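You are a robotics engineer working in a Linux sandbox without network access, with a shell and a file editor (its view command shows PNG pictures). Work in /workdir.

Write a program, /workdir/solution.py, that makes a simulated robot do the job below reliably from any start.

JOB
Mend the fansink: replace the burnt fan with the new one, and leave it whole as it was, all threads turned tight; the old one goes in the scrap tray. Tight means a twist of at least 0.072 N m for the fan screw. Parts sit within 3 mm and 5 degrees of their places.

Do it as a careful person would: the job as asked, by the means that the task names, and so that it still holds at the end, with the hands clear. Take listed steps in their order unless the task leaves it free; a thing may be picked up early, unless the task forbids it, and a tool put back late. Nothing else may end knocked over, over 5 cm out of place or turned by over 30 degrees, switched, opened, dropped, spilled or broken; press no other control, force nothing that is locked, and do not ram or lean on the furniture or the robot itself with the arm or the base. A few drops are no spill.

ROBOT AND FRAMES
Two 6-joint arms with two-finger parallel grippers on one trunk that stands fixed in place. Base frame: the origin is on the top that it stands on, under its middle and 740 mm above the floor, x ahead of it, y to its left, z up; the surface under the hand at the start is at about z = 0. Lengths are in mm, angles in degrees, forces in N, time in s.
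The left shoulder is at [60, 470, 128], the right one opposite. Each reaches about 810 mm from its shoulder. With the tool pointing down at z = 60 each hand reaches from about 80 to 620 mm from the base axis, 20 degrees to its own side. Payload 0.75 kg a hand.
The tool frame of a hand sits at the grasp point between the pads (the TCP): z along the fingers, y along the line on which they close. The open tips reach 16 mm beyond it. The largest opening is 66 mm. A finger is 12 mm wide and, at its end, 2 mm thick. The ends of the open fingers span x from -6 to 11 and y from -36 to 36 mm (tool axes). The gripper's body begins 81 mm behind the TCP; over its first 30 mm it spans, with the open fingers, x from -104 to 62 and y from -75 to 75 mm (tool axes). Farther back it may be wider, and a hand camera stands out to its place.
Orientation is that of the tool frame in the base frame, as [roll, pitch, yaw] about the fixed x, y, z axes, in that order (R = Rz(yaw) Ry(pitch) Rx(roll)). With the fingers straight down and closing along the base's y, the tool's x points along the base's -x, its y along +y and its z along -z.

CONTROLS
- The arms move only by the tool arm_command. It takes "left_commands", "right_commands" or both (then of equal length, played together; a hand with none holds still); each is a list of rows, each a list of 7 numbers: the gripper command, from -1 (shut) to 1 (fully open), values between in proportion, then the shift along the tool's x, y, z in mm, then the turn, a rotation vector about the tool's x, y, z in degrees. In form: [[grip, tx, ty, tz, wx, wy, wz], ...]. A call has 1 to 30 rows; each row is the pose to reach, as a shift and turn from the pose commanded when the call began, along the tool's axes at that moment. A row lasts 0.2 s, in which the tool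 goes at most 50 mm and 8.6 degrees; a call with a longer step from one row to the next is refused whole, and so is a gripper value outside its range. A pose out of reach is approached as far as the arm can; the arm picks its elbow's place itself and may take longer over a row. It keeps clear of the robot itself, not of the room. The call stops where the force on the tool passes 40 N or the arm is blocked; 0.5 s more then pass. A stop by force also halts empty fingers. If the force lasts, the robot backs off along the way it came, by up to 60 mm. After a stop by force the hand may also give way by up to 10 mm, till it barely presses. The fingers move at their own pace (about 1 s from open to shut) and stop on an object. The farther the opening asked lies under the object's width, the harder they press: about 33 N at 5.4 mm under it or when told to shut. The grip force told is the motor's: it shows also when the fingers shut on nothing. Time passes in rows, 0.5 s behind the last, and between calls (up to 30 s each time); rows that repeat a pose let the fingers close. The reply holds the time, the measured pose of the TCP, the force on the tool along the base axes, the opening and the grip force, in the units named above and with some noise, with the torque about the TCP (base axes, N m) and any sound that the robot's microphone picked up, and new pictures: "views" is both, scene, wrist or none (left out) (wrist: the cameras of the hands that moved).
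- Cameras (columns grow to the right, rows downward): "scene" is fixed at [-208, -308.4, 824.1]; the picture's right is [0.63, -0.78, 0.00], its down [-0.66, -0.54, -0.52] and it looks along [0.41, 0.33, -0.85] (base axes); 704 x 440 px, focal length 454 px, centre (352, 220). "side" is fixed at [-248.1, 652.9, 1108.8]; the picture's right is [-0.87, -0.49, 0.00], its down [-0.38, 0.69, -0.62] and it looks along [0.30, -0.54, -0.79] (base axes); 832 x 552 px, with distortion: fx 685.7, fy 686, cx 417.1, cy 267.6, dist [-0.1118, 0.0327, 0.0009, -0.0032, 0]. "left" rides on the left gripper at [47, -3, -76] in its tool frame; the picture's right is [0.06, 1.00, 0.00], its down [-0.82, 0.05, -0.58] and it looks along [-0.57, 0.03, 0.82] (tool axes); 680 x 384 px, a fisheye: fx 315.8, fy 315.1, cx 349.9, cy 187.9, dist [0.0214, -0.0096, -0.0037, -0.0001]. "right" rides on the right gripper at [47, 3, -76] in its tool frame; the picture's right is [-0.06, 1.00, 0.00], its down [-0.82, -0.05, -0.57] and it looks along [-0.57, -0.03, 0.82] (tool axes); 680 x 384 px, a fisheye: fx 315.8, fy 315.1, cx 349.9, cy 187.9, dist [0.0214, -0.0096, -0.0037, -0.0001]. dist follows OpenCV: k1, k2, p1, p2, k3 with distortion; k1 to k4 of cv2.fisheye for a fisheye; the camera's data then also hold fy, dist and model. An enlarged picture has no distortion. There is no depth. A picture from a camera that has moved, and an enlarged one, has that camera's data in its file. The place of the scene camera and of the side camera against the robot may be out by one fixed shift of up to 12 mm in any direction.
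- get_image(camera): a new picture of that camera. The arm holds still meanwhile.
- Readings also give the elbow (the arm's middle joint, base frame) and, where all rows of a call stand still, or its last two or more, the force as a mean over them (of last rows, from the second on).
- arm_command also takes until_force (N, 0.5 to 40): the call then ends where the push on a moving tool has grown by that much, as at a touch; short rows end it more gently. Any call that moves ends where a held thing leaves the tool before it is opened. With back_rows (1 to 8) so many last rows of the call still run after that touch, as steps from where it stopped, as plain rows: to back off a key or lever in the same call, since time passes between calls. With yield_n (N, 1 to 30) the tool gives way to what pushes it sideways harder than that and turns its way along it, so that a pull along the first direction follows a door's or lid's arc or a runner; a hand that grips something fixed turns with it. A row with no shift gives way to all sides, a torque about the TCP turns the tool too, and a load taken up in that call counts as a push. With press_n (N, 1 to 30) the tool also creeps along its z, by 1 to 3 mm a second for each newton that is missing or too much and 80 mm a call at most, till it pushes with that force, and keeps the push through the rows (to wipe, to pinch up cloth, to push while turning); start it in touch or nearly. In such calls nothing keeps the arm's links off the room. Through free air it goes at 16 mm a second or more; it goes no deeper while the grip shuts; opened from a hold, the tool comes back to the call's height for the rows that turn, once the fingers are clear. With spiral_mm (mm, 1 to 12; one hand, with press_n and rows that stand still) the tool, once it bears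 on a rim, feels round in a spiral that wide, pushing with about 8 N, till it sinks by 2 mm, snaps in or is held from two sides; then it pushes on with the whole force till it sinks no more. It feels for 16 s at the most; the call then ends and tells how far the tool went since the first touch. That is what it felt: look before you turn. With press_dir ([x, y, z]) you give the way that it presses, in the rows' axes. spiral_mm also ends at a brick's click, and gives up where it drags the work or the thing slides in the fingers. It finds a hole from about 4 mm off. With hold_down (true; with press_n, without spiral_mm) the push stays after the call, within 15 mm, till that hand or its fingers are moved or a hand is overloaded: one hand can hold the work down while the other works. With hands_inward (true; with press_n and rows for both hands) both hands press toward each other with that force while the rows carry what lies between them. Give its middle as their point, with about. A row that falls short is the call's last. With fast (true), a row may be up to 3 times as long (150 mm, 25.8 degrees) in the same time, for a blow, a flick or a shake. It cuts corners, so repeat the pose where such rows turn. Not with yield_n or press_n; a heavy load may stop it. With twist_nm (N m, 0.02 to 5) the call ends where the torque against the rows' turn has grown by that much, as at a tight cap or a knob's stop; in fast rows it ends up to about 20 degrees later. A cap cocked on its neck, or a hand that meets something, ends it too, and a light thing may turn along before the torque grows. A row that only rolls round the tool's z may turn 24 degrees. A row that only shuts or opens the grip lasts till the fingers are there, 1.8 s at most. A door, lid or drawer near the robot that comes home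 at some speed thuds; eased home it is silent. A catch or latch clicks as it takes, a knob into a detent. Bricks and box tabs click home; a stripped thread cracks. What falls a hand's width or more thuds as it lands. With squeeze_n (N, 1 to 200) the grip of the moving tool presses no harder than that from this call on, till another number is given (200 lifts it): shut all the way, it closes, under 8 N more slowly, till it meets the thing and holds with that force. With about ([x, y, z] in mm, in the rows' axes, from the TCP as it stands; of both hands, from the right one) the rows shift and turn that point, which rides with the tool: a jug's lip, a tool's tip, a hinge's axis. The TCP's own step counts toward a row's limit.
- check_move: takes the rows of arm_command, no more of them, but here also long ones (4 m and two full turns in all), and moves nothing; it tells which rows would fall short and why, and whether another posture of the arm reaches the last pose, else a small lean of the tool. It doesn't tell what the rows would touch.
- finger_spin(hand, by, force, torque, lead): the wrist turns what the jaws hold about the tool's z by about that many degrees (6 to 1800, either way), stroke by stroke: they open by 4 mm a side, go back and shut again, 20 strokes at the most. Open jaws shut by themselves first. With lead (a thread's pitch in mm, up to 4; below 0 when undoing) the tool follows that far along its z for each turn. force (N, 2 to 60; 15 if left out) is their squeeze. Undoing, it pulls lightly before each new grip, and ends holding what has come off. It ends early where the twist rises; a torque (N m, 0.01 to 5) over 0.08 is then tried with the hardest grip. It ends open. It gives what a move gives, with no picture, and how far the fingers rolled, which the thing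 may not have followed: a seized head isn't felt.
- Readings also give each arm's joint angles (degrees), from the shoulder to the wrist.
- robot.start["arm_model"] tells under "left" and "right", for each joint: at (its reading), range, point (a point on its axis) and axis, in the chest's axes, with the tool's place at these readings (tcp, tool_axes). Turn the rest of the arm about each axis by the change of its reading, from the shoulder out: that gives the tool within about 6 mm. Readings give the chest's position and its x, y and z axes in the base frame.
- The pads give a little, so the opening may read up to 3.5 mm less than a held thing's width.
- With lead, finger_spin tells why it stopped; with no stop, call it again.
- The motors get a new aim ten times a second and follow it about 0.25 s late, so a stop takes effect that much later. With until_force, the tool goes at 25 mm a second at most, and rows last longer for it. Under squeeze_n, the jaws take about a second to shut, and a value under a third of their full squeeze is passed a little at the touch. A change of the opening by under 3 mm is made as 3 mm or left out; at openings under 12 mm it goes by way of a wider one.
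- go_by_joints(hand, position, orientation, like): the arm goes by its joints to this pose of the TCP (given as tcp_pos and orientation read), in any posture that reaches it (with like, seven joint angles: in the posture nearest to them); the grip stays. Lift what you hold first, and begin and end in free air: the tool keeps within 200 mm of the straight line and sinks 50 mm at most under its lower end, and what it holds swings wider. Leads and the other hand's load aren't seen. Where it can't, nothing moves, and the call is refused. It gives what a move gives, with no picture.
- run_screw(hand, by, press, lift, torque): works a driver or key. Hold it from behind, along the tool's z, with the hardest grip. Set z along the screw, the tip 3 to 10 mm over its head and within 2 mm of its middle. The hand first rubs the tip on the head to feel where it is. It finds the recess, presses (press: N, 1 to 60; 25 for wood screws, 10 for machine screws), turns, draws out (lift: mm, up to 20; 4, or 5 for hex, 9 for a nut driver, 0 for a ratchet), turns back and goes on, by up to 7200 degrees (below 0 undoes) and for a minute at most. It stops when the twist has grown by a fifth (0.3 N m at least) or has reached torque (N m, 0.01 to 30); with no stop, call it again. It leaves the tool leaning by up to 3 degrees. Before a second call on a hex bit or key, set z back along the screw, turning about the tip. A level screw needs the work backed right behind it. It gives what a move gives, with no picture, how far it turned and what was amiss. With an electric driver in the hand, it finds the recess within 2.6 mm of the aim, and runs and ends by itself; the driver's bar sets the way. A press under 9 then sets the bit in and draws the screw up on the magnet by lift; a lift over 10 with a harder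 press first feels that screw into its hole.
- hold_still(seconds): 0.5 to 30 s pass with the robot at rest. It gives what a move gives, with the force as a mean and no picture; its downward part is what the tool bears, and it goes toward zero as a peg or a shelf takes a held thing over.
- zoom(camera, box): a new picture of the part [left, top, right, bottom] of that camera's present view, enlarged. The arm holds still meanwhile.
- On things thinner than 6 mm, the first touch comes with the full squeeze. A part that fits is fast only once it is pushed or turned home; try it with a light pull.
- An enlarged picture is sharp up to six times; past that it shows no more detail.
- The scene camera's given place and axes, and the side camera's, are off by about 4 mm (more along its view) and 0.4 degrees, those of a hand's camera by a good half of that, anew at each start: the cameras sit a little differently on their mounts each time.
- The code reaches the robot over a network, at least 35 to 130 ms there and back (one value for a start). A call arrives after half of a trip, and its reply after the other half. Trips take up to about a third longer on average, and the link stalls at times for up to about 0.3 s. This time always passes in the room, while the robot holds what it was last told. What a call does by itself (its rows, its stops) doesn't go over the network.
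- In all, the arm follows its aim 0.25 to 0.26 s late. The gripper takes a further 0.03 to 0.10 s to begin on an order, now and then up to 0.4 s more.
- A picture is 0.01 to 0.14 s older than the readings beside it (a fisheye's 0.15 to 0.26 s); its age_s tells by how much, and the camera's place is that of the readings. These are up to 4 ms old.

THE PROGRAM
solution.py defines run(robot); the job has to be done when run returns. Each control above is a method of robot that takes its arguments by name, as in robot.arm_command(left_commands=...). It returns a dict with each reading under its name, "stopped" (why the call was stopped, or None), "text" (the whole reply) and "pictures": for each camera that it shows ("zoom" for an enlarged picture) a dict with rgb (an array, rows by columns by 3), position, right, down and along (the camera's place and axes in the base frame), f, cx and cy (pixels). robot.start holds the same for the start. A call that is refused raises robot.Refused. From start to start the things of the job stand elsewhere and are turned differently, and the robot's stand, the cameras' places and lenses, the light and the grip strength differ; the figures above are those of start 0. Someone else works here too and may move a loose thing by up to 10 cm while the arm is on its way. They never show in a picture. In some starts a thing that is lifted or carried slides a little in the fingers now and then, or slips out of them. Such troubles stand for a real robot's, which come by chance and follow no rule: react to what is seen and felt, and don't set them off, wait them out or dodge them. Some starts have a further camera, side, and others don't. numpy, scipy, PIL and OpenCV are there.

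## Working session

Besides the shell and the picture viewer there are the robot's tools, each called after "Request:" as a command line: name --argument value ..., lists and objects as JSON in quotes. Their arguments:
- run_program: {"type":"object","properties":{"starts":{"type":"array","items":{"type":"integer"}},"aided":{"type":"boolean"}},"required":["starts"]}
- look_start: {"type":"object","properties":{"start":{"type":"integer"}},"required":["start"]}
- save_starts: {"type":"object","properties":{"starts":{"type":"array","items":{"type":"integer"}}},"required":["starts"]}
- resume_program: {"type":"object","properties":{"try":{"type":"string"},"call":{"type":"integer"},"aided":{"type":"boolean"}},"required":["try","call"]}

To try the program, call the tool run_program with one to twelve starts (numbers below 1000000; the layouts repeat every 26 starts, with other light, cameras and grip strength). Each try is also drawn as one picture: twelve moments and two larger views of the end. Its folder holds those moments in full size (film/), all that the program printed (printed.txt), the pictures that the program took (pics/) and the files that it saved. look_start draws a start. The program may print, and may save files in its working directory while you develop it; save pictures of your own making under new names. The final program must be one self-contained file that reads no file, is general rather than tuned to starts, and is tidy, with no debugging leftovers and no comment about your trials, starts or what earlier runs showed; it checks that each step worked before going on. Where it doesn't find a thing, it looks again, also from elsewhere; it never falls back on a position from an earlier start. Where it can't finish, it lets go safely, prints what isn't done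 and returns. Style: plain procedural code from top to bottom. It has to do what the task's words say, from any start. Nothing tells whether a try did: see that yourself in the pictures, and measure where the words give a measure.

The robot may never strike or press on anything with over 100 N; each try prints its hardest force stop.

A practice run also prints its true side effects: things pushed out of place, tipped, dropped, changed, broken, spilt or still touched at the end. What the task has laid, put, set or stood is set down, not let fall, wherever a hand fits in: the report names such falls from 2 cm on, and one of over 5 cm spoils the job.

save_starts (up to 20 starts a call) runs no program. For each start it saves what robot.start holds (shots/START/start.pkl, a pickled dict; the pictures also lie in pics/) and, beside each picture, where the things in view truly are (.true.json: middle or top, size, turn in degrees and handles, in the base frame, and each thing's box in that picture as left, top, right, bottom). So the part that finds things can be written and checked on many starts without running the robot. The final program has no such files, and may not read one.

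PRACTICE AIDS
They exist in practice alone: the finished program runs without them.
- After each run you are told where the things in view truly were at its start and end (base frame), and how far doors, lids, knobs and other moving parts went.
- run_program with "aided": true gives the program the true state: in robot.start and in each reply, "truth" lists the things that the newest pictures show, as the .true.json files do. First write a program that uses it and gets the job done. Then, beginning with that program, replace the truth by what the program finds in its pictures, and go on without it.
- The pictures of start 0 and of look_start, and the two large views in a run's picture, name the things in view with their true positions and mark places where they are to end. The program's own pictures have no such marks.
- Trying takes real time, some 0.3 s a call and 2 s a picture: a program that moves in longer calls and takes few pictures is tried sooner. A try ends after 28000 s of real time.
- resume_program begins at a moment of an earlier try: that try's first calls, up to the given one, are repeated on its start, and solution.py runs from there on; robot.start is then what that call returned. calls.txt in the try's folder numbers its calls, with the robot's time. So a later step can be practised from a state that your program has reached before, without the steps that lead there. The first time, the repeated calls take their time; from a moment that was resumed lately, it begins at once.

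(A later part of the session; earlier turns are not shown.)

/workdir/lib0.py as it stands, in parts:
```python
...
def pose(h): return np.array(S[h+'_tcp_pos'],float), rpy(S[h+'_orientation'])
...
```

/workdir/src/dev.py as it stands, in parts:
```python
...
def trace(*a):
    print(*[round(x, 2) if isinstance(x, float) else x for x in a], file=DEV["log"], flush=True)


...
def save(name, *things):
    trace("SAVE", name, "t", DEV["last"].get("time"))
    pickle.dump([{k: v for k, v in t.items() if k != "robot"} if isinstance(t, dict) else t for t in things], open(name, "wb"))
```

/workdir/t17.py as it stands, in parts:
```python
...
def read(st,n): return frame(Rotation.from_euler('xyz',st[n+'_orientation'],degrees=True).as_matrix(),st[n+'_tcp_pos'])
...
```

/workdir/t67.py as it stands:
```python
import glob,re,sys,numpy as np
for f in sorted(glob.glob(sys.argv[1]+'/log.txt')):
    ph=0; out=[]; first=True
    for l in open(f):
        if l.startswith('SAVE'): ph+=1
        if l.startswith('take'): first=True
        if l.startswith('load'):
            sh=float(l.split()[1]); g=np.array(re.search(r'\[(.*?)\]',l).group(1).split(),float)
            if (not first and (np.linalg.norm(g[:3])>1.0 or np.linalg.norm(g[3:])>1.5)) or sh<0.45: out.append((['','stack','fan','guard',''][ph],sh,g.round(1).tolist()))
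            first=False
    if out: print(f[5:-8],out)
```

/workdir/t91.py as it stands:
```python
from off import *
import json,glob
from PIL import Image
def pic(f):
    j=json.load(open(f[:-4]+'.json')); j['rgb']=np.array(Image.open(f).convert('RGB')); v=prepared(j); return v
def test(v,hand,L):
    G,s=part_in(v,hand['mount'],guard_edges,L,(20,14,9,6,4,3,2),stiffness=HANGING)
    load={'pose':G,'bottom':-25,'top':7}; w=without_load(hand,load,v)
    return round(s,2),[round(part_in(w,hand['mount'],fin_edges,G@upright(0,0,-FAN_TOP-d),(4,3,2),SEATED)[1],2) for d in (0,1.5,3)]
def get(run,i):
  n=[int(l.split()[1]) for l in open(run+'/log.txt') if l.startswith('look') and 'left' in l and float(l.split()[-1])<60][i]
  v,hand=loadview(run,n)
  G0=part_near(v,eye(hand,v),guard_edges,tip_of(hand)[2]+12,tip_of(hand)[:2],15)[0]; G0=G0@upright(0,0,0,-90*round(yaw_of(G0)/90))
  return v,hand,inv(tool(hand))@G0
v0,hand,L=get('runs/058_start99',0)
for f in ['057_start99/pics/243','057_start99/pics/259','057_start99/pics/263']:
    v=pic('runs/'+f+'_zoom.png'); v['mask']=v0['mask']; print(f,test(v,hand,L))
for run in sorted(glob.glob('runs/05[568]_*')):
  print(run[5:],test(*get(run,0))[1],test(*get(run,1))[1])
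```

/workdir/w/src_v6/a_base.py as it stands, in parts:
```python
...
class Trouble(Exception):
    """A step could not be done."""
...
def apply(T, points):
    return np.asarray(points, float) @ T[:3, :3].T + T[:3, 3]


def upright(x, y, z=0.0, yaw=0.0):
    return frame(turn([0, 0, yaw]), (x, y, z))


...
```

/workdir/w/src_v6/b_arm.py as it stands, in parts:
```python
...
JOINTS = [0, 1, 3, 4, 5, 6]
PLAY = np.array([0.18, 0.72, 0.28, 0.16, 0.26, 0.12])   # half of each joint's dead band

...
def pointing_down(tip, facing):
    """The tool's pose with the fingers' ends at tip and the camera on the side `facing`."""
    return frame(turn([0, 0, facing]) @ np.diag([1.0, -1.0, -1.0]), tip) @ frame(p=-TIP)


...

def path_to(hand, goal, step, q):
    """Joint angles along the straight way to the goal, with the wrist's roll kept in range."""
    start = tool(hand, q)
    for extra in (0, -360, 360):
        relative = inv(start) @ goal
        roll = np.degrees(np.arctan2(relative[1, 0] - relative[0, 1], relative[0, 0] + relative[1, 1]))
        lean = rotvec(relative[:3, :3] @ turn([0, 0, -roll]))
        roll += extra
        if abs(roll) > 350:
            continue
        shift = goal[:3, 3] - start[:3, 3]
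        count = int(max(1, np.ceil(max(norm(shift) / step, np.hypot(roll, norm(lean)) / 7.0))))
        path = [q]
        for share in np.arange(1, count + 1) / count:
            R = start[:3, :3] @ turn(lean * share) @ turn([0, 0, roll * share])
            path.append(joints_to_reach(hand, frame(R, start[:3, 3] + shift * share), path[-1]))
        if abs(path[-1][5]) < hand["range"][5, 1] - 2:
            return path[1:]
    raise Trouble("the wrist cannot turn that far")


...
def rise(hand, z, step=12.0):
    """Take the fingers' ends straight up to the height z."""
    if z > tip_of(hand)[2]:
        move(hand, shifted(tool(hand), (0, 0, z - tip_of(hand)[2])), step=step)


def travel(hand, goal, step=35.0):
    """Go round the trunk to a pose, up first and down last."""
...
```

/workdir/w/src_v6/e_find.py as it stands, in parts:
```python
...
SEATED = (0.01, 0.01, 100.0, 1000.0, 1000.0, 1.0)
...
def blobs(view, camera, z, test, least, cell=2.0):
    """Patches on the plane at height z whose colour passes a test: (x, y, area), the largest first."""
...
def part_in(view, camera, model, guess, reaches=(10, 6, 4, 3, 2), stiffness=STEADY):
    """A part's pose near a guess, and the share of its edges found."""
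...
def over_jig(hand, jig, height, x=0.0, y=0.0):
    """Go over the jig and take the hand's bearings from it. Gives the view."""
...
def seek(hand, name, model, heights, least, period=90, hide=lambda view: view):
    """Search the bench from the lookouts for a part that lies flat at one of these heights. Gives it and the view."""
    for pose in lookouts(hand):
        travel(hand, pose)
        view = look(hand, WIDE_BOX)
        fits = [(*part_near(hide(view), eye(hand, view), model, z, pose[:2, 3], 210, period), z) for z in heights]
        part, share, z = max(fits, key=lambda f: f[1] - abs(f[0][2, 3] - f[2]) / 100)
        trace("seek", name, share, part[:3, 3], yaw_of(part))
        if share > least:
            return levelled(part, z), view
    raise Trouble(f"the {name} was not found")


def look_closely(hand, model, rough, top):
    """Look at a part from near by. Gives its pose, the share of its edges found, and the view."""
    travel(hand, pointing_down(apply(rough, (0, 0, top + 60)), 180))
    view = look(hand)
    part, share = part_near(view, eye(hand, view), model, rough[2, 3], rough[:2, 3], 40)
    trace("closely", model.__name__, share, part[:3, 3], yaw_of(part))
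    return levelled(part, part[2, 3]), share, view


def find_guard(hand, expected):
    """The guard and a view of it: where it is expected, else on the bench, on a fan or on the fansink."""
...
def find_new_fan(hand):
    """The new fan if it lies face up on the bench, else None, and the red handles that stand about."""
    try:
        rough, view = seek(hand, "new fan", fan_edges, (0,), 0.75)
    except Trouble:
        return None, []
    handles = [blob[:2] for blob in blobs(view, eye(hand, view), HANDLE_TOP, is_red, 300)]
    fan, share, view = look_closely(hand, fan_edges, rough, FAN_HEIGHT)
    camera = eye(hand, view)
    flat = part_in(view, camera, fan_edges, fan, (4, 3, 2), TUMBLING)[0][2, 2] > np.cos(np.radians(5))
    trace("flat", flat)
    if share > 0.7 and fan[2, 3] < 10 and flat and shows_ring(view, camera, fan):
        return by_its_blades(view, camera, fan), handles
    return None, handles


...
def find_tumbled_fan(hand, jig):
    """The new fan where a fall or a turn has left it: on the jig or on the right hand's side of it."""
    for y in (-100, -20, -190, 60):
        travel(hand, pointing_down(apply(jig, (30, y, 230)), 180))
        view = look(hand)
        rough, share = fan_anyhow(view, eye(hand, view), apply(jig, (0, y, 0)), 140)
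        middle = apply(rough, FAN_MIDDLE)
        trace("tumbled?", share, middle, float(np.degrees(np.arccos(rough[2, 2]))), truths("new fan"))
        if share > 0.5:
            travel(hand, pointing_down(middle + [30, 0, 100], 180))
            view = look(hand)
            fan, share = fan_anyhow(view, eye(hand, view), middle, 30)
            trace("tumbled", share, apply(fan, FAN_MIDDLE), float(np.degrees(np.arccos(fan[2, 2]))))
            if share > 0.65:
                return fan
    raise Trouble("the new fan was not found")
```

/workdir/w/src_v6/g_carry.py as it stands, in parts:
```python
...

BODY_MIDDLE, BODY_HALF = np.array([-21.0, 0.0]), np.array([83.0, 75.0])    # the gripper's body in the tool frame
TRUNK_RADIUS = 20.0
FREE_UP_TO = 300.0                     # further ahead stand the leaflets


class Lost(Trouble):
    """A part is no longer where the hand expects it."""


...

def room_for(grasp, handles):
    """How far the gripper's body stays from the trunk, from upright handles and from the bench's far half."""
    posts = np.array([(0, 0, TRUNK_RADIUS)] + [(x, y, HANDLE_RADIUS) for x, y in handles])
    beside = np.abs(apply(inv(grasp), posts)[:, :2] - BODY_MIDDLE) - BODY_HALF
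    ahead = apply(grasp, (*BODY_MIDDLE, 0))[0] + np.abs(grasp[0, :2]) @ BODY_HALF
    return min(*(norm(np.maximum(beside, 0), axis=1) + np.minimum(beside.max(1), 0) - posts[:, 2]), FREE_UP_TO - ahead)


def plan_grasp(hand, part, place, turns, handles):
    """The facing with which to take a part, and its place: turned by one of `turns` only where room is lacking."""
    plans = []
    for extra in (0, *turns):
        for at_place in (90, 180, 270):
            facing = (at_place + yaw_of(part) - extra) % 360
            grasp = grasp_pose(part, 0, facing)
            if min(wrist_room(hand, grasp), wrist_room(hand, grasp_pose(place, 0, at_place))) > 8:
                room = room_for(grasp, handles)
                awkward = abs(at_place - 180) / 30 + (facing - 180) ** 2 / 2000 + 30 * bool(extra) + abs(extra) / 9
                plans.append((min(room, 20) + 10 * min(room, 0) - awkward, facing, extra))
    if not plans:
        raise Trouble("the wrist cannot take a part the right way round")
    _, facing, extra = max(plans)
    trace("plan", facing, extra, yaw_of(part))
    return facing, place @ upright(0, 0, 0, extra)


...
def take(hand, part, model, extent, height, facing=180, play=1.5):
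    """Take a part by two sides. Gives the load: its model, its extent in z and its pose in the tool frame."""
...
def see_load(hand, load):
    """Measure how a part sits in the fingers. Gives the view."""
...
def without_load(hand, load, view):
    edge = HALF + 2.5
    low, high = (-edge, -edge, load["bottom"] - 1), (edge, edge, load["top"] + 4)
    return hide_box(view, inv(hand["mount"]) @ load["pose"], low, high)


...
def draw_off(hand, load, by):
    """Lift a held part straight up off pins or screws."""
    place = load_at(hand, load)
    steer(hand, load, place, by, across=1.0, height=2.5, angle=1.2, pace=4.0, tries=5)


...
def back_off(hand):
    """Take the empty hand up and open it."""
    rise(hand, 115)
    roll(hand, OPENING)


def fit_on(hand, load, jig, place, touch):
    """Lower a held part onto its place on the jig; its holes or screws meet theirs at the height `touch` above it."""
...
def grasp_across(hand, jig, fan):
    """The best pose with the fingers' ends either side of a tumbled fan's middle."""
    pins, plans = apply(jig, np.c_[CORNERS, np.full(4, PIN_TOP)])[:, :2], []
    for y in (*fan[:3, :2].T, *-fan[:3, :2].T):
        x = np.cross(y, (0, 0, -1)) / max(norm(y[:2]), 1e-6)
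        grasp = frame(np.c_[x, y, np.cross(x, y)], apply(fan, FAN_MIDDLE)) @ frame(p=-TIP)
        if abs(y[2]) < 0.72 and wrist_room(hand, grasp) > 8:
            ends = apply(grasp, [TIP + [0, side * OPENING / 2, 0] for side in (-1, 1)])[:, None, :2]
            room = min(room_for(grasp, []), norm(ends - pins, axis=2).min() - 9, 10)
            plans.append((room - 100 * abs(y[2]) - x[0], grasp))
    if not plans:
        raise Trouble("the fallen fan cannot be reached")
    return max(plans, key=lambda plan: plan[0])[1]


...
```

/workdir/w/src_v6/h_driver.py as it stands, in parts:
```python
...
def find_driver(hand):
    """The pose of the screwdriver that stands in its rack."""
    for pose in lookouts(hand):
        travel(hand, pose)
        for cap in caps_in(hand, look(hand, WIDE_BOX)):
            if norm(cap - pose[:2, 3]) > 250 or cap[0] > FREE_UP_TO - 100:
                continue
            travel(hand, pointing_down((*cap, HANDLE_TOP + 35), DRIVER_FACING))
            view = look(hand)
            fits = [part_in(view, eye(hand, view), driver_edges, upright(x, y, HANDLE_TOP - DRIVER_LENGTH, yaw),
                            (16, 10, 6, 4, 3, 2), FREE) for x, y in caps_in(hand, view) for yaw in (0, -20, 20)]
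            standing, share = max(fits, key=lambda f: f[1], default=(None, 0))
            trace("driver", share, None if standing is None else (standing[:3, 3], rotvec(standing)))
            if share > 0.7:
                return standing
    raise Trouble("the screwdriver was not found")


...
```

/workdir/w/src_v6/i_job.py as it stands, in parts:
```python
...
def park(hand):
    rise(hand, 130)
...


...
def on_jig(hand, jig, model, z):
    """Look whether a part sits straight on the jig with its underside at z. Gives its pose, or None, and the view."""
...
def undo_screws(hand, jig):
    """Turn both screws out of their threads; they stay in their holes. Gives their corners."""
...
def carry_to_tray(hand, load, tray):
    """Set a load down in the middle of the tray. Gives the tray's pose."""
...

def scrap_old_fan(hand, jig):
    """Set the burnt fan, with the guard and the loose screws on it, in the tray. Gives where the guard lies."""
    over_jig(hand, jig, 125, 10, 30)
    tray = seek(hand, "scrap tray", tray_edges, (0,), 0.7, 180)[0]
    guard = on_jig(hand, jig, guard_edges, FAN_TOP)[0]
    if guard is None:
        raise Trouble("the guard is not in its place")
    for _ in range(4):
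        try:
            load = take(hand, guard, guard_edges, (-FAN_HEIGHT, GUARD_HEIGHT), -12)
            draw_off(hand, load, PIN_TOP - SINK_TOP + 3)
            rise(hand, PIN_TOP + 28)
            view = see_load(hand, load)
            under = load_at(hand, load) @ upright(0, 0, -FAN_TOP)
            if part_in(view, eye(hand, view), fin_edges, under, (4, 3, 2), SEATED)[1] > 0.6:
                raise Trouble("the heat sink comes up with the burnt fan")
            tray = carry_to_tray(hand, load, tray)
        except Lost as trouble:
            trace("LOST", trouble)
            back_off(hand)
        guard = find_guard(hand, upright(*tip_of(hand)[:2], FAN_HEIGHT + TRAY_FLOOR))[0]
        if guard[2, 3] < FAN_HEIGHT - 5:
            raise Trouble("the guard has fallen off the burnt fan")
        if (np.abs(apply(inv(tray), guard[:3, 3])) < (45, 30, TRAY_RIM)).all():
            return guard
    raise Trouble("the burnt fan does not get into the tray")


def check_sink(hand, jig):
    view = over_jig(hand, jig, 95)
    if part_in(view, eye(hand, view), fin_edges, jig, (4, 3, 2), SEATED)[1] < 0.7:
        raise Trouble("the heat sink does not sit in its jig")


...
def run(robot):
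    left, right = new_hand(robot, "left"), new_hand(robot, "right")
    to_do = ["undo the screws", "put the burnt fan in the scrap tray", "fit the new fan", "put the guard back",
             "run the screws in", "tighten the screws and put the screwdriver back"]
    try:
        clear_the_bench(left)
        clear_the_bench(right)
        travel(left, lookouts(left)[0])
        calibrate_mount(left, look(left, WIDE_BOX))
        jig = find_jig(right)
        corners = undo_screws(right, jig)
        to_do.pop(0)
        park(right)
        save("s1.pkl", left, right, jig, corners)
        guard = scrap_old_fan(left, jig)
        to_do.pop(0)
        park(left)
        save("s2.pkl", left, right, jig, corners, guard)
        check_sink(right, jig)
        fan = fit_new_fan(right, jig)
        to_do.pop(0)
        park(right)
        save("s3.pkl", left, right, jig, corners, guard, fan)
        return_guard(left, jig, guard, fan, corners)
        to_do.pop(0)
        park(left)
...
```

```bash
cd /workdir; python3 t91.py | awk 'NR>3{print $5,$6,$7}' | tr -d '[],' | tr ' ' '\n' | sort -n | tail -2; python3 - <<'E'
import re
def sub(f,a,b):
    s=open(f).read(); assert s.count(a)==1,(f,a); open(f,'w').write(s.replace(a,b))
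sub('src/g_carry.py','''BODY_MIDDLE, BODY_HALF = np.array([-21.0, 0.0]), np.array([83.0, 75.0])    # the gripper's body in the tool frame
TRUNK_RADIUS = 20.0
FREE_UP_TO = 300.0                     # further ahead stand the leaflets


class Lost''','''
class Lost''')
s=open('src/g_carry.py').read()
i=s.index('def room_for'); j=s.index('def plan_grasp')
open('src/g_carry.py','w').write(s[:i]+s[j:])
sub('src/b_arm.py','''PLAY = np.array''','''BODY_MIDDLE, BODY_HALF = np.array([-21.0, 0.0]), np.array([83.0, 75.0])    # the gripper's body in the tool frame
BODY_CORNERS = [(x, side * y, 0) for x, y in ((-104, 45), (-60, 75), (62, 75)) for side in (-1, 1)]
TRUNK_RADIUS = 20.0
FREE_UP_TO = 280.0                     # further ahead the leaflets stand in the gripper's way
PLAY = np.array''')
sub('src/b_arm.py','''def path_to(''','''def room_for(pose, posts=()):
    """How far the gripper's body stays from the trunk, from upright posts (x, y, radius) and from the leaflets."""
    posts = np.array([(0, 0, TRUNK_RADIUS), *posts])
    beside = np.abs(apply(inv(pose), posts)[:, :2] - BODY_MIDDLE) - BODY_HALF
    clear = norm(np.maximum(beside, 0), axis=1) + np.minimum(beside.max(1), 0) - posts[:, 2]
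    return min(*clear, FREE_UP_TO - apply(pose, BODY_CORNERS)[:, 0].max())


def over(point):
    """The tool pointing down at a point, turned sideways where the leaflets leave no room."""
    return pointing_down(point, 180 if point[0] - BODY_CORNERS[0][0] < FREE_UP_TO - 15 else 265)


def path_to(''')
sub('src/e_find.py','''    travel(hand, pointing_down(apply(rough, (0, 0, top + 60)), 180))''','''    travel(hand, over(apply(rough, (0, 0, top + 60))))''')
sub('src/e_find.py','''            travel(hand, pointing_down(middle + [30, 0, 100], 180))''','''            travel(hand, over(middle + [20, 0, 100]))''')
sub('src/e_find.py','''model, z, pose[:2, 3], 210, period)''','''model, z, (0, pose[1, 3]), 210, period)''')
sub('src/e_find.py','''handles = [blob[:2] for blob in blobs(view, eye(hand, view), HANDLE_TOP, is_red, 300)]''','''handles = [(x, y, HANDLE_RADIUS) for x, y, _ in blobs(view, eye(hand, view), HANDLE_TOP, is_red, 300)]''')
sub('src/g_carry.py','room_for(grasp, [])','room_for(grasp)')
sub('src/h_driver.py','cap[0] > FREE_UP_TO - 100','cap[0] > FREE_UP_TO - 80')
s=open('src/i_job.py').read()
i=s.index('def scrap_old_fan'); j=s.index('def check_sink')
s=s[:i]+'''def sink_hangs_on(hand, load):
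    """Whether the heat sink's fins show under the lifted fan."""
    view = without_load(hand, load, see_load(hand, load))
    sinks = [load["pose"] @ upright(0, 0, -FAN_TOP - below) for below in (0, THREAD_DEPTH / 2, THREAD_DEPTH)]
    trace("fins", [part_in(view, hand["mount"], fin_edges, sink, (4, 3, 2), SEATED)[1] for sink in sinks])
    return any(part_in(view, hand["mount"], fin_edges, sink, (4, 3, 2), SEATED)[1] > 0.42 for sink in sinks)


def scrap_old_fan(hand, jig):
    """Set the burnt fan, with the guard and the loose screws on it, in the tray.

    Gives where the guard lies, or None if all is back on the heat sink, where the screws catch their threads again.
    """
    over_jig(hand, jig, 125, 10, 30)
    tray = seek(hand, "scrap tray", tray_edges, (0,), 0.7, 180)[0]
    guard = seat = on_jig(hand, jig, guard_edges, FAN_TOP)[0]
    if guard is None:
        raise Trouble("the guard is not in its place")
    for _ in range(4):
        try:
            load = take(hand, guard, guard_edges, (-FAN_HEIGHT, GUARD_HEIGHT), -12)
            draw_off(hand, load, PIN_TOP - SINK_TOP + 3)
            rise(hand, PIN_TOP + 28)
            if sink_hangs_on(hand, load):
                fit_on(hand, load, jig, seat, 20)
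                return None
            tray = carry_to_tray(hand, load, tray)
        except Lost as trouble:
            trace("LOST", trouble)
            back_off(hand)
            if on_jig(hand, jig, guard_edges, FAN_TOP)[0] is not None:
                return None
        guard = find_guard(hand, upright(*tray[:2, 3], FAN_HEIGHT + TRAY_FLOOR))[0]
        if guard[2, 3] < FAN_HEIGHT - 5:
            raise Trouble("the guard has fallen off the burnt fan")
        if (np.abs(apply(inv(tray), guard[:3, 3])) < (45, 30, TRAY_RIM)).all():
            return guard
    raise Trouble("the burnt fan does not get into the tray")


def take_apart(left, right, jig):
    """Undo the screws and scrap the burnt fan. Gives the screws' corners and where the guard lies."""
    for _ in range(4):
        corners = undo_screws(right, jig)
        park(right)
        save("s1.pkl", left, right, jig, corners)
        guard = scrap_old_fan(left, jig)
        park(left)
        if guard is not None:
            return corners, guard
    raise Trouble("the burnt fan does not come off the heat sink")


'''+s[j:]
a=s.index('        corners = undo_screws(right, jig)\n        to_do'); b=s.index('        save("s2.pkl"')
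s=s[:a]+'        corners, guard = take_apart(left, right, jig)\n        to_do.pop(0)\n'+s[b:]
s=s.replace('''["undo the screws", "put the burnt fan in the scrap tray", "fit''','''["undo the screws and put the burnt fan in the scrap tray", "fit''')
open('src/i_job.py','w').write(s)
E
grep -n "on_jig" src/*.py | head -3; ./mk.sh; cat w/st.py x11.py
```

```text
0.23
0.25
src/i_job.py:26:def on_jig(hand, jig, model, z):
src/i_job.py:40:    guard, view = on_jig(hand, jig, guard_edges, FAN_TOP)
src/i_job.py:81:    guard = seat = on_jig(hand, jig, guard_edges, FAN_TOP)[0]
undefined set() unused ['run']

import base64
STATE = pickle.loads(base64.b64decode("gASVDQ0AAAAAAAB9lCiMBG5hbWWUjAVyaWdodJSMBGdyaXCURz/wAAAAAAAAjAVzbGFja5SMFm51bXB5Ll9jb3JlLm11bHRpYXJyYXmUjAxfcmVjb25zdHJ1Y3SUk5SMBW51bXB5lIwHbmRhcnJheZSTlEsAhZRDAWKUh5RSlChLAUsGhZRoCIwFZHR5cGWUk5SMAmY4lImIh5RSlChLA4wBPJROTk5K/////0r/////SwB0lGKJQzB4k3AJuxmCv5DeVYWsy6I/2DmeXK/Wpb/sUbgehevRv1K4HoXrUdg/i5hle9IYwL+UdJRijARheGVzlGgHaApLAIWUaAyHlFKUKEsBSwZLA4aUaBSJQ5AAAAAAAAAAAAAAAAAAAAAAAAAAAAAA8D+KQNmgN0rpv/9WHtlMm+M/AAAAAAAAAACKQNmgN0rpv/9WHtlMm+M/AAAAAAAAAAAOMVY3klnjP8mpGoPF9Og/JJ7o+XGyxD+qAZdtnUvpv79M0ad5meM/nhrGN499XT+pq+QsNB6Gv83BNDcPh4a/qSGczwb/77+UdJRijAZwb2ludHOUaAdoCksAhZRoDIeUUpQoSwFLBksDhpRoFIlDkM3MzMzMDE5AZmZmZmZefcBmZmZmZgZUQM3MzMzMDE5AZmZmZmZefcAzMzMzMwNgQDMzMzMzM2NAZmZmZmbWdcA0MzMzM5N4QAAAAAAAKHFAzczMzMwsaMCamZmZmZl6QAAAAAAA8HRAmpmZmZnZXMA0MzMzM5t7QM3MzMzM3HRAAAAAAAAgXcAAAAAAABB1QJR0lGKMAmF0lGgHaApLAIWUaAyHlFKUKEsBSwaFlGgUiUMwexSuR+EaSkBxPQrXo7AyQOF6FK5HAU9AmpmZmZmZuT/sUbgehQtZQDMzMzMz80lAlHSUYowFcmFuZ2WUaAdoCksAhZRoDIeUUpQoSwFLBksChpRoFIlDYAAAAAAA4GXAAAAAAADgZUAAAAAAAABawAAAAAAAgFFAAAAAAAAAAEAAAAAAAEBmQAAAAAAA4GXAAAAAAADgZUAAAAAAAEBawAAAAAAAgF9AAAAAAADgZcAAAAAAAOBlQJR0lGKMBGhvbWWUaAdoCksAhZRoDIeUUpQoSwFLBEsEhpRoFIlDgHgjwm99/++/stZdHAOAdL+EkGgGw2yEv2dmZmZmznRAQtYsGS8NdL8aCcyRaP/vP3T9uUbveYa/Z2ZmZmZmXcAilcqdLomEP5aux8n6X4a/aoPIZRn/778AAAAAAEBuQAAAAAAAAAAAAAAAAAAAAAAAAAAAAAAAAAAAAAAAAPA/lHSUYowHb2Zmc2V0c5RoB2gKSwCFlGgMh5RSlChLAUsGhZRoFIlDMGVe5GPKW8A/qp79mJAY1T8n4eSveFbGv6OR+VFX2Py/S8yVf43h7b8Mqjr58PnbP5R0lGKMB3Jlc2lkdWWUaAdoCksAhZRoDIeUUpQoSwFLBoWUaBSJQzA4Udht0R4iwGo0YEtV/RbAANi565vV4D9PR9yo8lmzPwkq6FVovrw/MwHuCRUPnT+UdJRijAlzaWdodGluZ3OUXZQoaAdoCksAhZRoDIeUUpQoSwFLBoWUaBSJQzBkquFbpWpVQEidW2jsvzZAuubOn3wcU0BC3A+2ecjKvziSrdg6WVRAnrmbNuxJVUCUdJRiaAdoCksAhZRoDIeUUpQoSwFLBEsEhpRoFIlDgPObfTPq+u+/Q7KOCj8fgb9Y3H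buq4WhPx3VinO7+lZAIhBKUFIygb93XHoutf/vP/lCFGOfIU6/jOHy3X9EHsAWWhUCgYShv0oUr3Czw1O/M19BpjL7778CKXY7Rp9gQAAAAAAAAAAAAAAAAAAAAAAAAAAAAAAAAAAAAAAAAPA/lHSUYoaUaAdoCksAhZRoDIeUUpQoSwFLBoWUaBSJQzBX8YrHE7xUQCBVeD3AEDhA33GzRJIxU0B7qXzxUoD3PxMMmMovA1RAgnYlNxGuVECUdJRiaAdoCksAhZRoDIeUUpQoSwFLBEsEhpRoFIlDgAjo2ZLs/++/sPhL7PFLXT8pxQKqZwlwP4G3v6+3Q1tAgehX3tcbXT/j+BWv8//vP7kzgt4cAmi/B7mqrHlbG8AduxY34A5wv+YiTdF382e/+peL6+b/7780HwrFGxxeQAAAAAAAAAAAAAAAAAAAAAAAAAAAAAAAAAAAAAAAAPA/lHSUYoaUaAdoCksAhZRoDIeUUpQoSwFLBoWUaBSJQzCzrI+Mf+JTQBvPM+OiJzVAWj2smlJzVUAeXDvaPMP8P3RZMZm8dlJALA04i/DlY0CUdJRiaAdoCksAhZRoDIeUUpQoSwFLBEsEhpRoFIlDgKpfTABeQ8a/K1FiHR6D7z/JPMSMbWdhP7L1tQfUcmBA8Ka04RuD7z9aVFjihEPGP7366KCWUGK/Ok2G3q0ZP8BM79sZEhBlv3/rRFoG6Fs/fuWqBvb/778gDpLRtoBYQAAAAAAAAAAAAAAAAAAAAAAAAAAAAAAAAAAAAAAAAPA/lHSUYoaUaAdoCksAhZRoDIeUUpQoSwFLBoWUaBSJQzBdN5ZGy45VQLpLdBxZuD1A/SWydLHkUUAwibH/d5L+P0FfW7lo8lNA+z67Txh58r+UdJRiaAdoCksAhZRoDIeUUpQoSwFLBEsEhpRoFIlDgA+hVcGsHqu/XqcsBXr077+iKzgmLopjP2d/vDJJVlRA8mi1ln3077+EEv8pLB6rP0wO2uHz51q/Hl55D79zMkAjBawQY8xYP4upmAiTOWS/81jZNPf/77+aobMzJ8BYQAAAAAAAAAAAAAAAAAAAAAAAAAAAAAAAAAAAAAAAAPA/lHSUYoaUaAdoCksAhZRoDIeUUpQoSwFLBoWUaBSJQzA5+CNOVcVUQCsk1r1s+DhAcidoroFnU0AfKKIagVEAQPq+jaLjq1NA0p9othCTVECUdJRiaAdoCksAhZRoDIeUUpQoSwFLBEsEhpRoFIlDgKtUaTyx/++/xMRwK7ZUfb+En6bvWf9zvzTOTSowjlpAGUN66xIofb9VyqjUe//vP39MNIK5x4G/SJZuxhSxFsDTHbKdN0B0P/zwLkpVtYG/z7pY+Jf/779UQlpX+zBbQAAAAAAAAAAAAAAAAAAAAAAAAAAAAAAAAAAAAAAAAPA/lHSUYoaUaAdoCksAhZRoDIeUUpQoSwFLBoWUaBSJQzAC2vMXbL9UQHAYDsMO4TdAq5DdKNEbU0DxXu57Mw/9Pysa1+aTDlRATT7Cy8eUVECUdJRiaAdoCksAhZRoDIeUUpQoSwFLBEsEhpRoFIlDgH3vxcDa/++/LkitykMceL8Nv9P6pZpOv/mZvseA7lpAxRYyipgheL9Qo0Jzu//vP/haUUeHrnY/quW9XlWtF8CeTwqI9YhNP06vKugxtHY/NQ5k7t7/77/Wcf9e5uZeQAAAAAAAAAAAAAAAAAAAAAAAAAAAAAAAAAAAAAAAAPA/lHSUYoaUZYwKdG9sZF9tb3VudJRoB2gKSwCFlGgMh5RSlChLAUsESwSGlGgUiUOAaZF1Rywkr7/YR7YKfyTqvyvb2AD9WeK/cE2uO7CsR0ABrNgu1fDvP1bAyaWsZam/uMCGkpwFor9g0aHV+e4LQP1QOcQwQDQ/eicgE9Ri4r/DXysp0jDqPwSN4R2YJFPAAAAAAAAAAAAAAAAAAAAAAAAAAAAAAAAAAAAAAAAA8D+UdJRijAVtb3VudJRoB2gKSwCFlGgMh5RSlChLAUsESwSGlGgUiUOAorNWnNaprr/rciQ+YijqvypAwkVAVeK/Ku88U9O/RkBVMG08R/HvPxod0cbzgai/EnzBIWh1or9kW51ONp0PQG+gyATIxGA/6XzfKIFe4r9E5Uxy1TPqPxl6xstEv1HAAAAAAAAAAAAAAAAAAAAAAAAAAAAAAAAAAAAAAAAA8D+UdJRijAFxlGgHaApLAIWUaAyHlFKUKEsBSwaFlGgUiUMw0tIPBKLJUUD6trBZfPk7wN6u75+URFtAq0hbkPdm/j/KQEOZ2J9YQOqJDajpxlFAlHSUYowFd2lkdGiUR0BQeZmZmZmajAVmb3JjZZRoB2gKSwCFlGgMh5RSlChLAUsDhZRoFIlDGGZmZmZmZvY/zc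zMzMzMGEAAAAAAAAASQJR0lGKMBnRvcnF1ZZRoB2gKSwCFlGgMh5RSlChLAUsDhZRoFIlDGOxRuB6F69E/CtejcD0Kt78AAAAAAAAAAJR0lGJ1aAdoCksAhZRoDIeUUpQoSwFLBEsEhpRoFIlDgDMjOLia/+8/tQYWkpwghD8AAAAAAAAAAMI5sBPRuVpAtQYWkpwghL8zIzi4mv/vPwAAAAAAAACAZiCEDk75GMAAAAAAAAAAgAAAAAAAAAAAAAAAAAAA8D8AAAAAAAAAAAAAAAAAAAAAAAAAAAAAAAAAAAAAAAAAAAAAAAAAAPA/lHSUYoaULg=="))


def run(robot):
    left, right, jig, corners, guard, place, pose = STATE
    hand = right
    hand["robot"] = robot
    take_readings(hand, robot.start)
    load = {"model": fan_edges, "top": FAN_HEIGHT, "bottom": 0, "pose": pose}
    carry(hand, load, place @ upright(*DROP), 42)
    roll(hand, OPENING)
    robot.hold_still(seconds=1.5)
    back_off(hand)
    try:
        on_jig(hand, jig, fan_edges, SINK_TOP)
        print(truths("new fan"))
        fit_new_fan(hand, jig)
        park(hand)
        print("fitted")
    except Trouble as trouble:
        trace("TROUBLE", trouble)
        print(trouble)
```

Request:
run_program --starts '[102,103,104,105,106,107,108,109,110,111,112,113]'

```text
start 102: the simulator could not run this start; take another

start 103: the program ran to its end; ended at 748 s after 616 calls; force stops 0; side effects: none; picture: runs/065_start103/film.png
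truly, at the start (base frame, mm): server heat sink middle [110.0, 0.0, 39.0], turned -90.0 degrees; new fan middle [161.0, -246.0, 13.0], turned 130.0 degrees; finger guard middle [110.0, 0.0, 66.0], turned -90.0 degrees; fan screw middle [86.0, 24.0, 54.0], turned -90.0 degrees; fan screw middle [134.0, -25.0, 54.0], turned -90.0 degrees; burnt fan middle [110.0, 0.0, 51.0], turned -90.0 degrees; scrap tray top [129.0, 219.0, 4.0], turned -84.0 degrees; cold plate leaflet middle [336.0, -210.0, 133.0], turned 90.0 degrees; fansink leaflet middle [365.0, 296.0, 133.0], turned -96.0 degrees; dust cap middle [535.0, 171.0, 10.0], turned 90.0 degrees; copper base plate middle [580.0, -160.0, 9.0], turned 90.0 degrees; scrap tray middle [129.0, 219.0, 18.0], turned -84.0 degrees; dust cap middle [535.0, 229.0, 10.0], turned 90.0 degrees; manifold block middle [580.0, -305.0, 8.0], turned 90.0 degrees; fibre gasket middle [685.0, -160.0, 18.0], turned 90.0 degrees; short cross screwdriver middle [-10.0, -233.0, 69.0], turned -90.0 degrees
truly, at the end (base frame, mm): server heat sink middle [110.0, 0.0, 39.0], turned -90.0 degrees; new fan middle [110.0, 0.0, 50.0], turned -90.0 degrees; finger guard middle [110.0, 0.0, 66.0], turned -90.0 degrees; fan screw middle [86.0, 25.0, 54.0], turned 115.0 degrees; fan screw middle [134.0, -25.0, 54.0], turned 98.0 degrees; burnt fan middle [131.0, 219.0, 17.0], turned -90.0 degrees; scrap tray top [129.0, 219.0, 4.0], turned -84.0 degrees; short cross screwdriver middle [-10.0, -230.0, 69.0], turned -90.0 degrees; scrap tray middle [129.0, 219.0, 18.0], turned -84.0 degrees; cold plate leaflet middle [336.0, -210.0, 133.0], turned 90.0 degrees; fansink leaflet middle [365.0, 296.0, 133.0], turned -96.0 degrees
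The fansink is mended.

start 104: the simulator could not run this start; take another

start 105: the simulator could not run this start; take another

start 106: the program ran to its end; ended at 760 s after 616 calls; force stops 0; side effects: none; picture: runs/065_start106/film.png
truly, at the start (base frame, mm): server heat sink middle [110.0, 0.0, 39.0], turned -90.0 degrees; new fan middle [107.0, -288.0, 13.0], turned -47.0 degrees; finger guard middle [110.0, 0.0, 66.0], turned -90.0 degrees; fan screw middle [86.0, 24.0, 54.0], turned -90.0 degrees; fan screw middle [134.0, -25.0, 54.0], turned -90.0 degrees; burnt fan middle [110.0, 0.0, 51.0], turned -90.0 degrees; scrap tray top [96.0, 246.0, 4.0], turned -92.0 degrees; cold plate leaflet middle [336.0, -210.0, 133.0], turned 90.0 degrees; fansink leaflet middle [339.0, 281.0, 133.0], turned -75.0 degrees; hose fitting middle [615.0, 176.0, 23.0], turned 90.0 degrees; copper base plate middle [580.0, -160.0, 9.0], turned 90.0 degrees; scrap tray middle [96.0, 246.0, 18.0], turned -92.0 degrees; short cross screwdriver middle [-10.0, -233.0, 69.0], turned -90.0 degrees; hex driver middle [602.0, 340.0, 69.0], turned 90.0 degrees; manifold block middle [580.0, -305.0, 8.0], turned 90.0 degrees; skived fin insert middle [695.0, 50.0, 7.0], turned 90.0 degrees
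truly, at the end (base frame, mm): server heat sink middle [110.0, 0.0, 39.0], turned -90.0 degrees; new fan middle [110.0, 0.0, 50.0], turned -90.0 degrees; finger guard middle [110.0, 0.0, 66.0], turned -90.0 degrees; fan screw middle [85.0, 24.0, 54.0], turned 92.0 degrees; fan screw middle [134.0, -25.0, 54.0], turned 103.0 degrees; burnt fan middle [93.0, 243.0, 17.0], turned -90.0 degrees; scrap tray top [96.0, 246.0, 4.0], turned -92.0 degrees; short cross screwdriver middle [-11.0, -231.0, 69.0], turned -90.0 degrees; scrap tray middle [96.0, 246.0, 18.0], turned -92.0 degrees; fansink leaflet middle [339.0, 281.0, 133.0], turned -75.0 degrees; cold plate leaflet middle [336.0, -210.0, 133.0], turned 90.0 degrees
The fansink is mended.

start 107: the program ran to its end; ended at 804 s after 636 calls; force stops 0; side effects: none; picture: runs/065_start107/film.png
truly, at the start (base frame, mm): server heat sink middle [110.0, 0.0, 39.0], turned -90.0 degrees; new fan middle [150.0, -161.0, 13.0], turned 67.0 degrees; finger guard middle [110.0, 0.0, 66.0], turned -90.0 degrees; fan screw middle [85.0, 24.0, 54.0], turned -90.0 degrees; fan screw middle [134.0, -25.0, 54.0], turned -90.0 degrees; burnt fan middle [110.0, 0.0, 51.0], turned -90.0 degrees; scrap tray top [25.0, 174.0, 4.0], turned -74.0 degrees; fansink leaflet middle [290.0, 296.0, 133.0], turned -93.0 degrees; cold plate leaflet middle [336.0, -210.0, 133.0], turned 90.0 degrees; dust cap middle [535.0, 171.0, 10.0], turned 90.0 degrees; dust cap middle [535.0, 229.0, 10.0], turned 90.0 degrees; hex driver middle [601.0, 341.0, 69.0], turned 90.0 degrees; hose fitting middle [615.0, 176.0, 23.0], turned 90.0 degrees; hose fitting middle [615.0, 224.0, 23.0], turned 90.0 degrees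; short cross screwdriver middle [-10.0, -233.0, 69.0], turned -90.0 degrees; socket screw middle [695.0, 185.0, 18.0], turned 90.0 degrees
truly, at the end (base frame, mm): server heat sink middle [110.0, 0.0, 39.0], turned -90.0 degrees; new fan middle [110.0, -1.0, 50.0], turned -90.0 degrees; finger guard middle [110.0, -1.0, 66.0], turned -90.0 degrees; fan screw middle [85.0, 24.0, 54.0], turned 116.0 degrees; fan screw middle [134.0, -25.0, 54.0], turned 117.0 degrees; burnt fan middle [31.0, 170.0, 17.0], turned -90.0 degrees; scrap tray top [25.0, 174.0, 4.0], turned -74.0 degrees; short cross screwdriver middle [-11.0, -230.0, 69.0], turned -90.0 degrees; fansink leaflet middle [290.0, 296.0, 133.0], turned -93.0 degrees; scrap tray middle [25.0, 174.0, 18.0], turned -74.0 degrees; cold plate leaflet middle [336.0, -210.0, 133.0], turned 90.0 degrees
The fansink is mended.

start 108: the program ran to its end; ended at 815 s after 651 calls; force stops 0; side effects: none; picture: runs/065_start108/film.png
truly, at the start (base frame, mm): server heat sink middle [110.0, 0.0, 39.0], turned -90.0 degrees; new fan middle [127.0, -157.0, 13.0], turned 129.0 degrees; finger guard middle [110.0, 0.0, 66.0], turned -90.0 degrees; fan screw middle [85.0, 24.0, 54.0], turned -90.0 degrees; fan screw middle [134.0, -25.0, 54.0], turned -90.0 degrees; burnt fan middle [110.0, 0.0, 51.0], turned -90.0 degrees; scrap tray top [81.0, 203.0, 4.0], turned -89.0 degrees; fansink leaflet middle [340.0, 294.0, 133.0], turned -74.0 degrees; cold plate leaflet middle [336.0, -210.0, 133.0], turned 90.0 degrees; manifold block middle [580.0, -305.0, 8.0], turned 90.0 degrees; scrap tray middle [81.0, 203.0, 18.0], turned -89.0 degrees; dust cap middle [535.0, 171.0, 10.0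], turned 90.0 degrees; copper base plate middle [580.0, -160.0, 9.0], turned 90.0 degrees
truly, at the end (base frame, mm): server heat sink middle [110.0, 0.0, 39.0], turned -90.0 degrees; new fan middle [110.0, 0.0, 50.0], turned -90.0 degrees; finger guard middle [110.0, 0.0, 66.0], turned -90.0 degrees; fan screw middle [85.0, 24.0, 54.0], turned 156.0 degrees; fan screw middle [134.0, -25.0, 54.0], turned 93.0 degrees; burnt fan middle [80.0, 200.0, 17.0], turned -90.0 degrees; scrap tray top [81.0, 203.0, 4.0], turned -89.0 degrees; short cross screwdriver middle [-10.0, -232.0, 69.0], turned -90.0 degrees; scrap tray middle [81.0, 203.0, 18.0], turned -89.0 degrees; fansink leaflet middle [340.0, 294.0, 133.0], turned -74.0 degrees; cold plate leaflet middle [336.0, -210.0, 133.0], turned 90.0 degrees
The fansink is mended.

start 109: the program ran to its end; ended at 807 s after 686 calls; force stops 0; side effects: none; picture: runs/065_start109/film.png
truly, at the start (base frame, mm): server heat sink middle [110.0, 0.0, 39.0], turned -90.0 degrees; new fan middle [117.0, -168.0, 13.0], turned 112.0 degrees; finger guard middle [110.0, 0.0, 66.0], turned -90.0 degrees; fan screw middle [86.0, 24.0, 54.0], turned -90.0 degrees; fan screw middle [134.0, -25.0, 54.0], turned -90.0 degrees; burnt fan middle [110.0, 0.0, 51.0], turned -90.0 degrees; scrap tray top [59.0, 185.0, 4.0], turned -97.0 degrees; cold plate leaflet middle [336.0, -210.0, 133.0], turned 90.0 degrees; fansink leaflet middle [381.0, 242.0, 133.0], turned -88.0 degrees; copper base plate middle [580.0, -160.0, 9.0], turned 90.0 degrees; scrap tray middle [59.0, 185.0, 18.0], turned -97.0 degrees; hose fitting middle [615.0, 224.0, 23.0], turned 90.0 degrees; manifold block middle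 [580.0, -305.0, 8.0], turned 90.0 degrees; short cross screwdriver middle [-10.0, -233.0, 69.0], turned -90.0 degrees; fibre gasket middle [685.0, -160.0, 18.0], turned 90.0 degrees; skived fin insert middle [695.0, -25.0, 7.0], turned 90.0 degrees
truly, at the end (base frame, mm): server heat sink middle [110.0, 0.0, 39.0], turned -90.0 degrees; new fan middle [110.0, 0.0, 50.0], turned -90.0 degrees; finger guard middle [110.0, 0.0, 66.0], turned -90.0 degrees; fan screw middle [85.0, 24.0, 54.0], turned 117.0 degrees; fan screw middle [134.0, -25.0, 54.0], turned 115.0 degrees; burnt fan middle [55.0, 187.0, 17.0], turned -90.0 degrees; scrap tray top [59.0, 185.0, 4.0], turned -97.0 degrees; short cross screwdriver middle [-12.0, -232.0, 69.0], turned -90.0 degrees; scrap tray middle [59.0, 185.0, 18.0], turned -97.0 degrees; cold plate leaflet middle [336.0, -210.0, 133.0], turned 90.0 degrees; fansink leaflet middle [381.0, 242.0, 133.0], turned -88.0 degrees
The fansink is mended.

start 110: the program ran to its end; ended at 774 s after 658 calls; force stops 0; side effects: none; picture: runs/065_start110/film.png
truly, at the start (base frame, mm): server heat sink middle [110.0, 0.0, 39.0], turned -90.0 degrees; new fan middle [99.0, -296.0, 13.0], turned 6.0 degrees; finger guard middle [110.0, 0.0, 66.0], turned -90.0 degrees; fan screw middle [86.0, 24.0, 54.0], turned -90.0 degrees; fan screw middle [134.0, -25.0, 54.0], turned -90.0 degrees; burnt fan middle [110.0, 0.0, 51.0], turned -90.0 degrees; scrap tray top [54.0, 206.0, 4.0], turned -81.0 degrees; cold plate leaflet middle [336.0, -210.0, 133.0], turned 90.0 degrees; fansink leaflet middle [330.0, 289.0, 133.0], turned -101.0 degrees; copper base plate middle [580.0, -160.0, 9.0], turned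 90.0 degrees; manifold block middle [580.0, -305.0, 8.0], turned 90.0 degrees; scrap tray middle [54.0, 206.0, 18.0], turned -81.0 degrees; dust cap middle [535.0, 171.0, 10.0], turned 90.0 degrees; short cross screwdriver middle [-10.0, -233.0, 69.0], turned -90.0 degrees; fibre gasket middle [685.0, -160.0, 18.0], turned 90.0 degrees; dust cap middle [535.0, 229.0, 10.0], turned 90.0 degrees
truly, at the end (base frame, mm): server heat sink middle [110.0, 0.0, 39.0], turned -90.0 degrees; new fan middle [110.0, 0.0, 50.0], turned -90.0 degrees; finger guard middle [109.0, 0.0, 66.0], turned -90.0 degrees; fan screw middle [85.0, 24.0, 54.0], turned 107.0 degrees; fan screw middle [134.0, -25.0, 54.0], turned 102.0 degrees; burnt fan middle [56.0, 207.0, 17.0], turned -90.0 degrees; scrap tray top [54.0, 206.0, 4.0], turned -81.0 degrees; short cross screwdriver middle [-11.0, -233.0, 69.0], turned -90.0 degrees; scrap tray middle [54.0, 206.0, 18.0], turned -81.0 degrees; fansink leaflet middle [330.0, 289.0, 133.0], turned -101.0 degrees; cold plate leaflet middle [336.0, -210.0, 133.0], turned 90.0 degrees
The fansink is mended.

start 111: the program ran to its end; ended at 829 s after 632 calls; force stops 0; side effects: none; picture: runs/065_start111/film.png
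truly, at the start (base frame, mm): server heat sink middle [110.0, 0.0, 39.0], turned -90.0 degrees; new fan middle [162.0, -193.0, 13.0], turned -78.0 degrees; finger guard middle [110.0, 0.0, 66.0], turned -90.0 degrees; fan screw middle [86.0, 24.0, 54.0], turned -90.0 degrees; fan screw middle [134.0, -25.0, 54.0], turned -90.0 degrees; burnt fan middle [110.0, 0.0, 51.0], turned -90.0 degrees; scrap tray top [22.0, 255.0, 4.0], turned -102.0 degrees; cold plate leaflet middle [336.0, -210.0, 133.0], turned 90.0 degrees; fansink leaflet middle [276.0, 320.0, 133.0], turned -96.0 degrees; copper base plate middle [580.0, -160.0, 9.0], turned 90.0 degrees; dust cap middle [535.0, 171.0, 10.0], turned 90.0 degrees; dust cap middle [535.0, 229.0, 10.0], turned 90.0 degrees; manifold block middle [580.0, -305.0, 8.0], turned 90.0 degrees; hex driver middle [602.0, 340.0, 69.0], turned 90.0 degrees; fibre gasket middle [685.0, -160.0, 18.0], turned 90.0 degrees; hose fitting middle [615.0, 176.0, 23.0], turned 90.0 degrees
truly, at the end (base frame, mm): server heat sink middle [110.0, 0.0, 39.0], turned -90.0 degrees; new fan middle [110.0, -1.0, 50.0], turned -90.0 degrees; finger guard middle [110.0, -1.0, 66.0], turned -90.0 degrees; fan screw middle [85.0, 24.0, 54.0], turned 113.0 degrees; fan screw middle [134.0, -25.0, 54.0], turned 116.0 degrees; burnt fan middle [24.0, 251.0, 17.0], turned -89.0 degrees; scrap tray top [22.0, 255.0, 4.0], turned -102.0 degrees; short cross screwdriver middle [-11.0, -233.0, 69.0], turned -90.0 degrees; fansink leaflet middle [276.0, 320.0, 133.0], turned -96.0 degrees; scrap tray middle [22.0, 255.0, 18.0], turned -102.0 degrees; cold plate leaflet middle [336.0, -210.0, 133.0], turned 90.0 degrees
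The fansink is mended.

start 112: the simulator could not run this start; take another

start 113: the program ran to its end; ended at 805 s after 645 calls; force stops 0; side effects: none; picture: runs/065_start113/film.png
truly, at the start (base frame, mm): server heat sink middle [110.0, 0.0, 39.0], turned -90.0 degrees; new fan middle [127.0, -178.0, 13.0], turned -139.0 degrees; finger guard middle [110.0, 0.0, 66.0], turned -90.0 degrees; burnt fan middle [110.0, 0.0, 51.0], turned -90.0 degrees; scrap tray top [8.0, 173.0, 4.0], turned -80.0 degrees; dust cap middle [535.0, 229.0, 10.0], turned 90.0 degrees; fansink leaflet middle [306.0, 337.0, 133.0], turned -80.0 degrees; dust cap middle [535.0, 171.0, 10.0], turned 90.0 degrees; hex driver middle [601.0, 341.0, 69.0], turned 90.0 degrees; hose fitting middle [615.0, 224.0, 23.0], turned 90.0 degrees; hose fitting middle [615.0, 176.0, 23.0], turned 90.0 degrees; cold plate leaflet middle [336.0, -210.0, 133.0], turned 90.0 degrees; manifold block middle [580.0, -305.0, 8.0], turned 90.0 degrees; socket screw middle [695.0, 185.0, 18.0], turned 90.0 degrees; socket screw middle [695.0, 245.0, 18.0], turned 90.0 degrees; socket screw middle [695.0, 155.0, 18.0], turned 90.0 degrees
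truly, at the end (base frame, mm): server heat sink middle [110.0, 0.0, 39.0], turned -90.0 degrees; new fan middle [110.0, 0.0, 50.0], turned -90.0 degrees; finger guard middle [110.0, 0.0, 66.0], turned -90.0 degrees; fan screw middle [85.0, 24.0, 54.0], turned 100.0 degrees; fan screw middle [134.0, -25.0, 54.0], turned 124.0 degrees; burnt fan middle [14.0, 174.0, 17.0], turned -90.0 degrees; scrap tray top [8.0, 173.0, 4.0], turned -80.0 degrees; short cross screwdriver middle [-10.0, -232.0, 69.0], turned -90.0 degrees; fansink leaflet middle [306.0, 337.0, 133.0], turned -80.0 degrees; scrap tray middle [8.0, 173.0, 18.0], turned -80.0 degrees; cold plate leaflet middle [336.0, -210.0, 133.0], turned 90.0 degrees
The fansink is mended.
```

```bash
cd /workdir; grep -c "LOST" runs/065*/log.txt | tr '\n' ' '; grep -h LOST runs/065*/log.txt; python3 t67.py 'runs/065*' | cut -c1-200; grep -h "^fins" runs/065*/log.txt | cut -c1-70 | head -3; grep "^turn\|^driven\|^alike\|^head out\|SAVE" runs/065_start108/log.txt | cut -c1-90 | tail -42 | grep -v "head out"; cat t89.py
```

```text
runs/065_start103/log.txt:0 runs/065_start106/log.txt:0 runs/065_start107/log.txt:0 runs/065_start108/log.txt:0 runs/065_start109/log.txt:0 runs/065_start110/log.txt:0 runs/065_start111/log.txt:0 runs/065_start113/log.txt:0 fins [0.1276595744680851, 0.14814814814814814, 0.1724137931034483]
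fins [0.13043478260869565, 0.21739130434782608, 0.14814814814814814]
fins [0.11627906976744186, 0.18518518518518517, 0.08695652173913043]
alike 0.66
alike 0.27
SAVE s1.pkl t 233.6
SAVE s2.pkl t 301.1
SAVE s3.pkl t 375.1
SAVE s4.pkl t 433.9
alike 0.15
alike 0.19
alike 0.89
alike 0.96
alike 0.21
alike 0.45
alike 0.96
alike 0.99
SAVE s5.pkl t 663.3
turn 0.07 stopped in row 4 ( 226.25
turn 0.18 stopped in row 5 ( 213.56
turn 0.18 stopped in row 3 ( 210.56
driven True 210.56 [ 0.29  0.09 -3.95] []
turn 0.07 stopped in row 21  197.59
turn 0.18 stopped in row 5 ( 186.29
turn 0.18 stopped in row 3 ( 183.19
driven True 183.19 [ 0.4  -0.22 -4.34] []
import re,sys,glob,ast
for run in sorted(glob.glob(sys.argv[1])):
    L=open(run+'/log.txt').read().split('\n')
    def scr(l):
        i=l.find("[('screw'"); 
        return {int(t[1]>110):t[4] for t in ast.literal_eval(l[i:])} if i>=0 else {}
    k3=[i for i,l in enumerate(L) if l.startswith('SAVE s3')][0]
    strokes=[(i,scr(l)) for i,l in enumerate(L) if l.startswith('stroke')]
    und=[s for i,s in strokes if i<k3]; rin=[s for i,s in strokes if i>k3]
    drv=[(l.split()[1],re.search(r'\[.*?\]',l).group(0),scr(l)) for l in L if l.startswith('driven')]
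    grip=[l.split()[l.split().index('w')+2] for l in L if l.startswith('stroke')][0]
    print(run[5:],'grip',grip,'loose',und[-1],rin[0],'fingers',rin[-1],'| end',drv[-1][2],'|',[d[0][0] for d in drv],'takes',sum(l.startswith('driver ') for l in L),[l[:60] for l in L if l.startswith(('LOST','TROUBLE'))])
```

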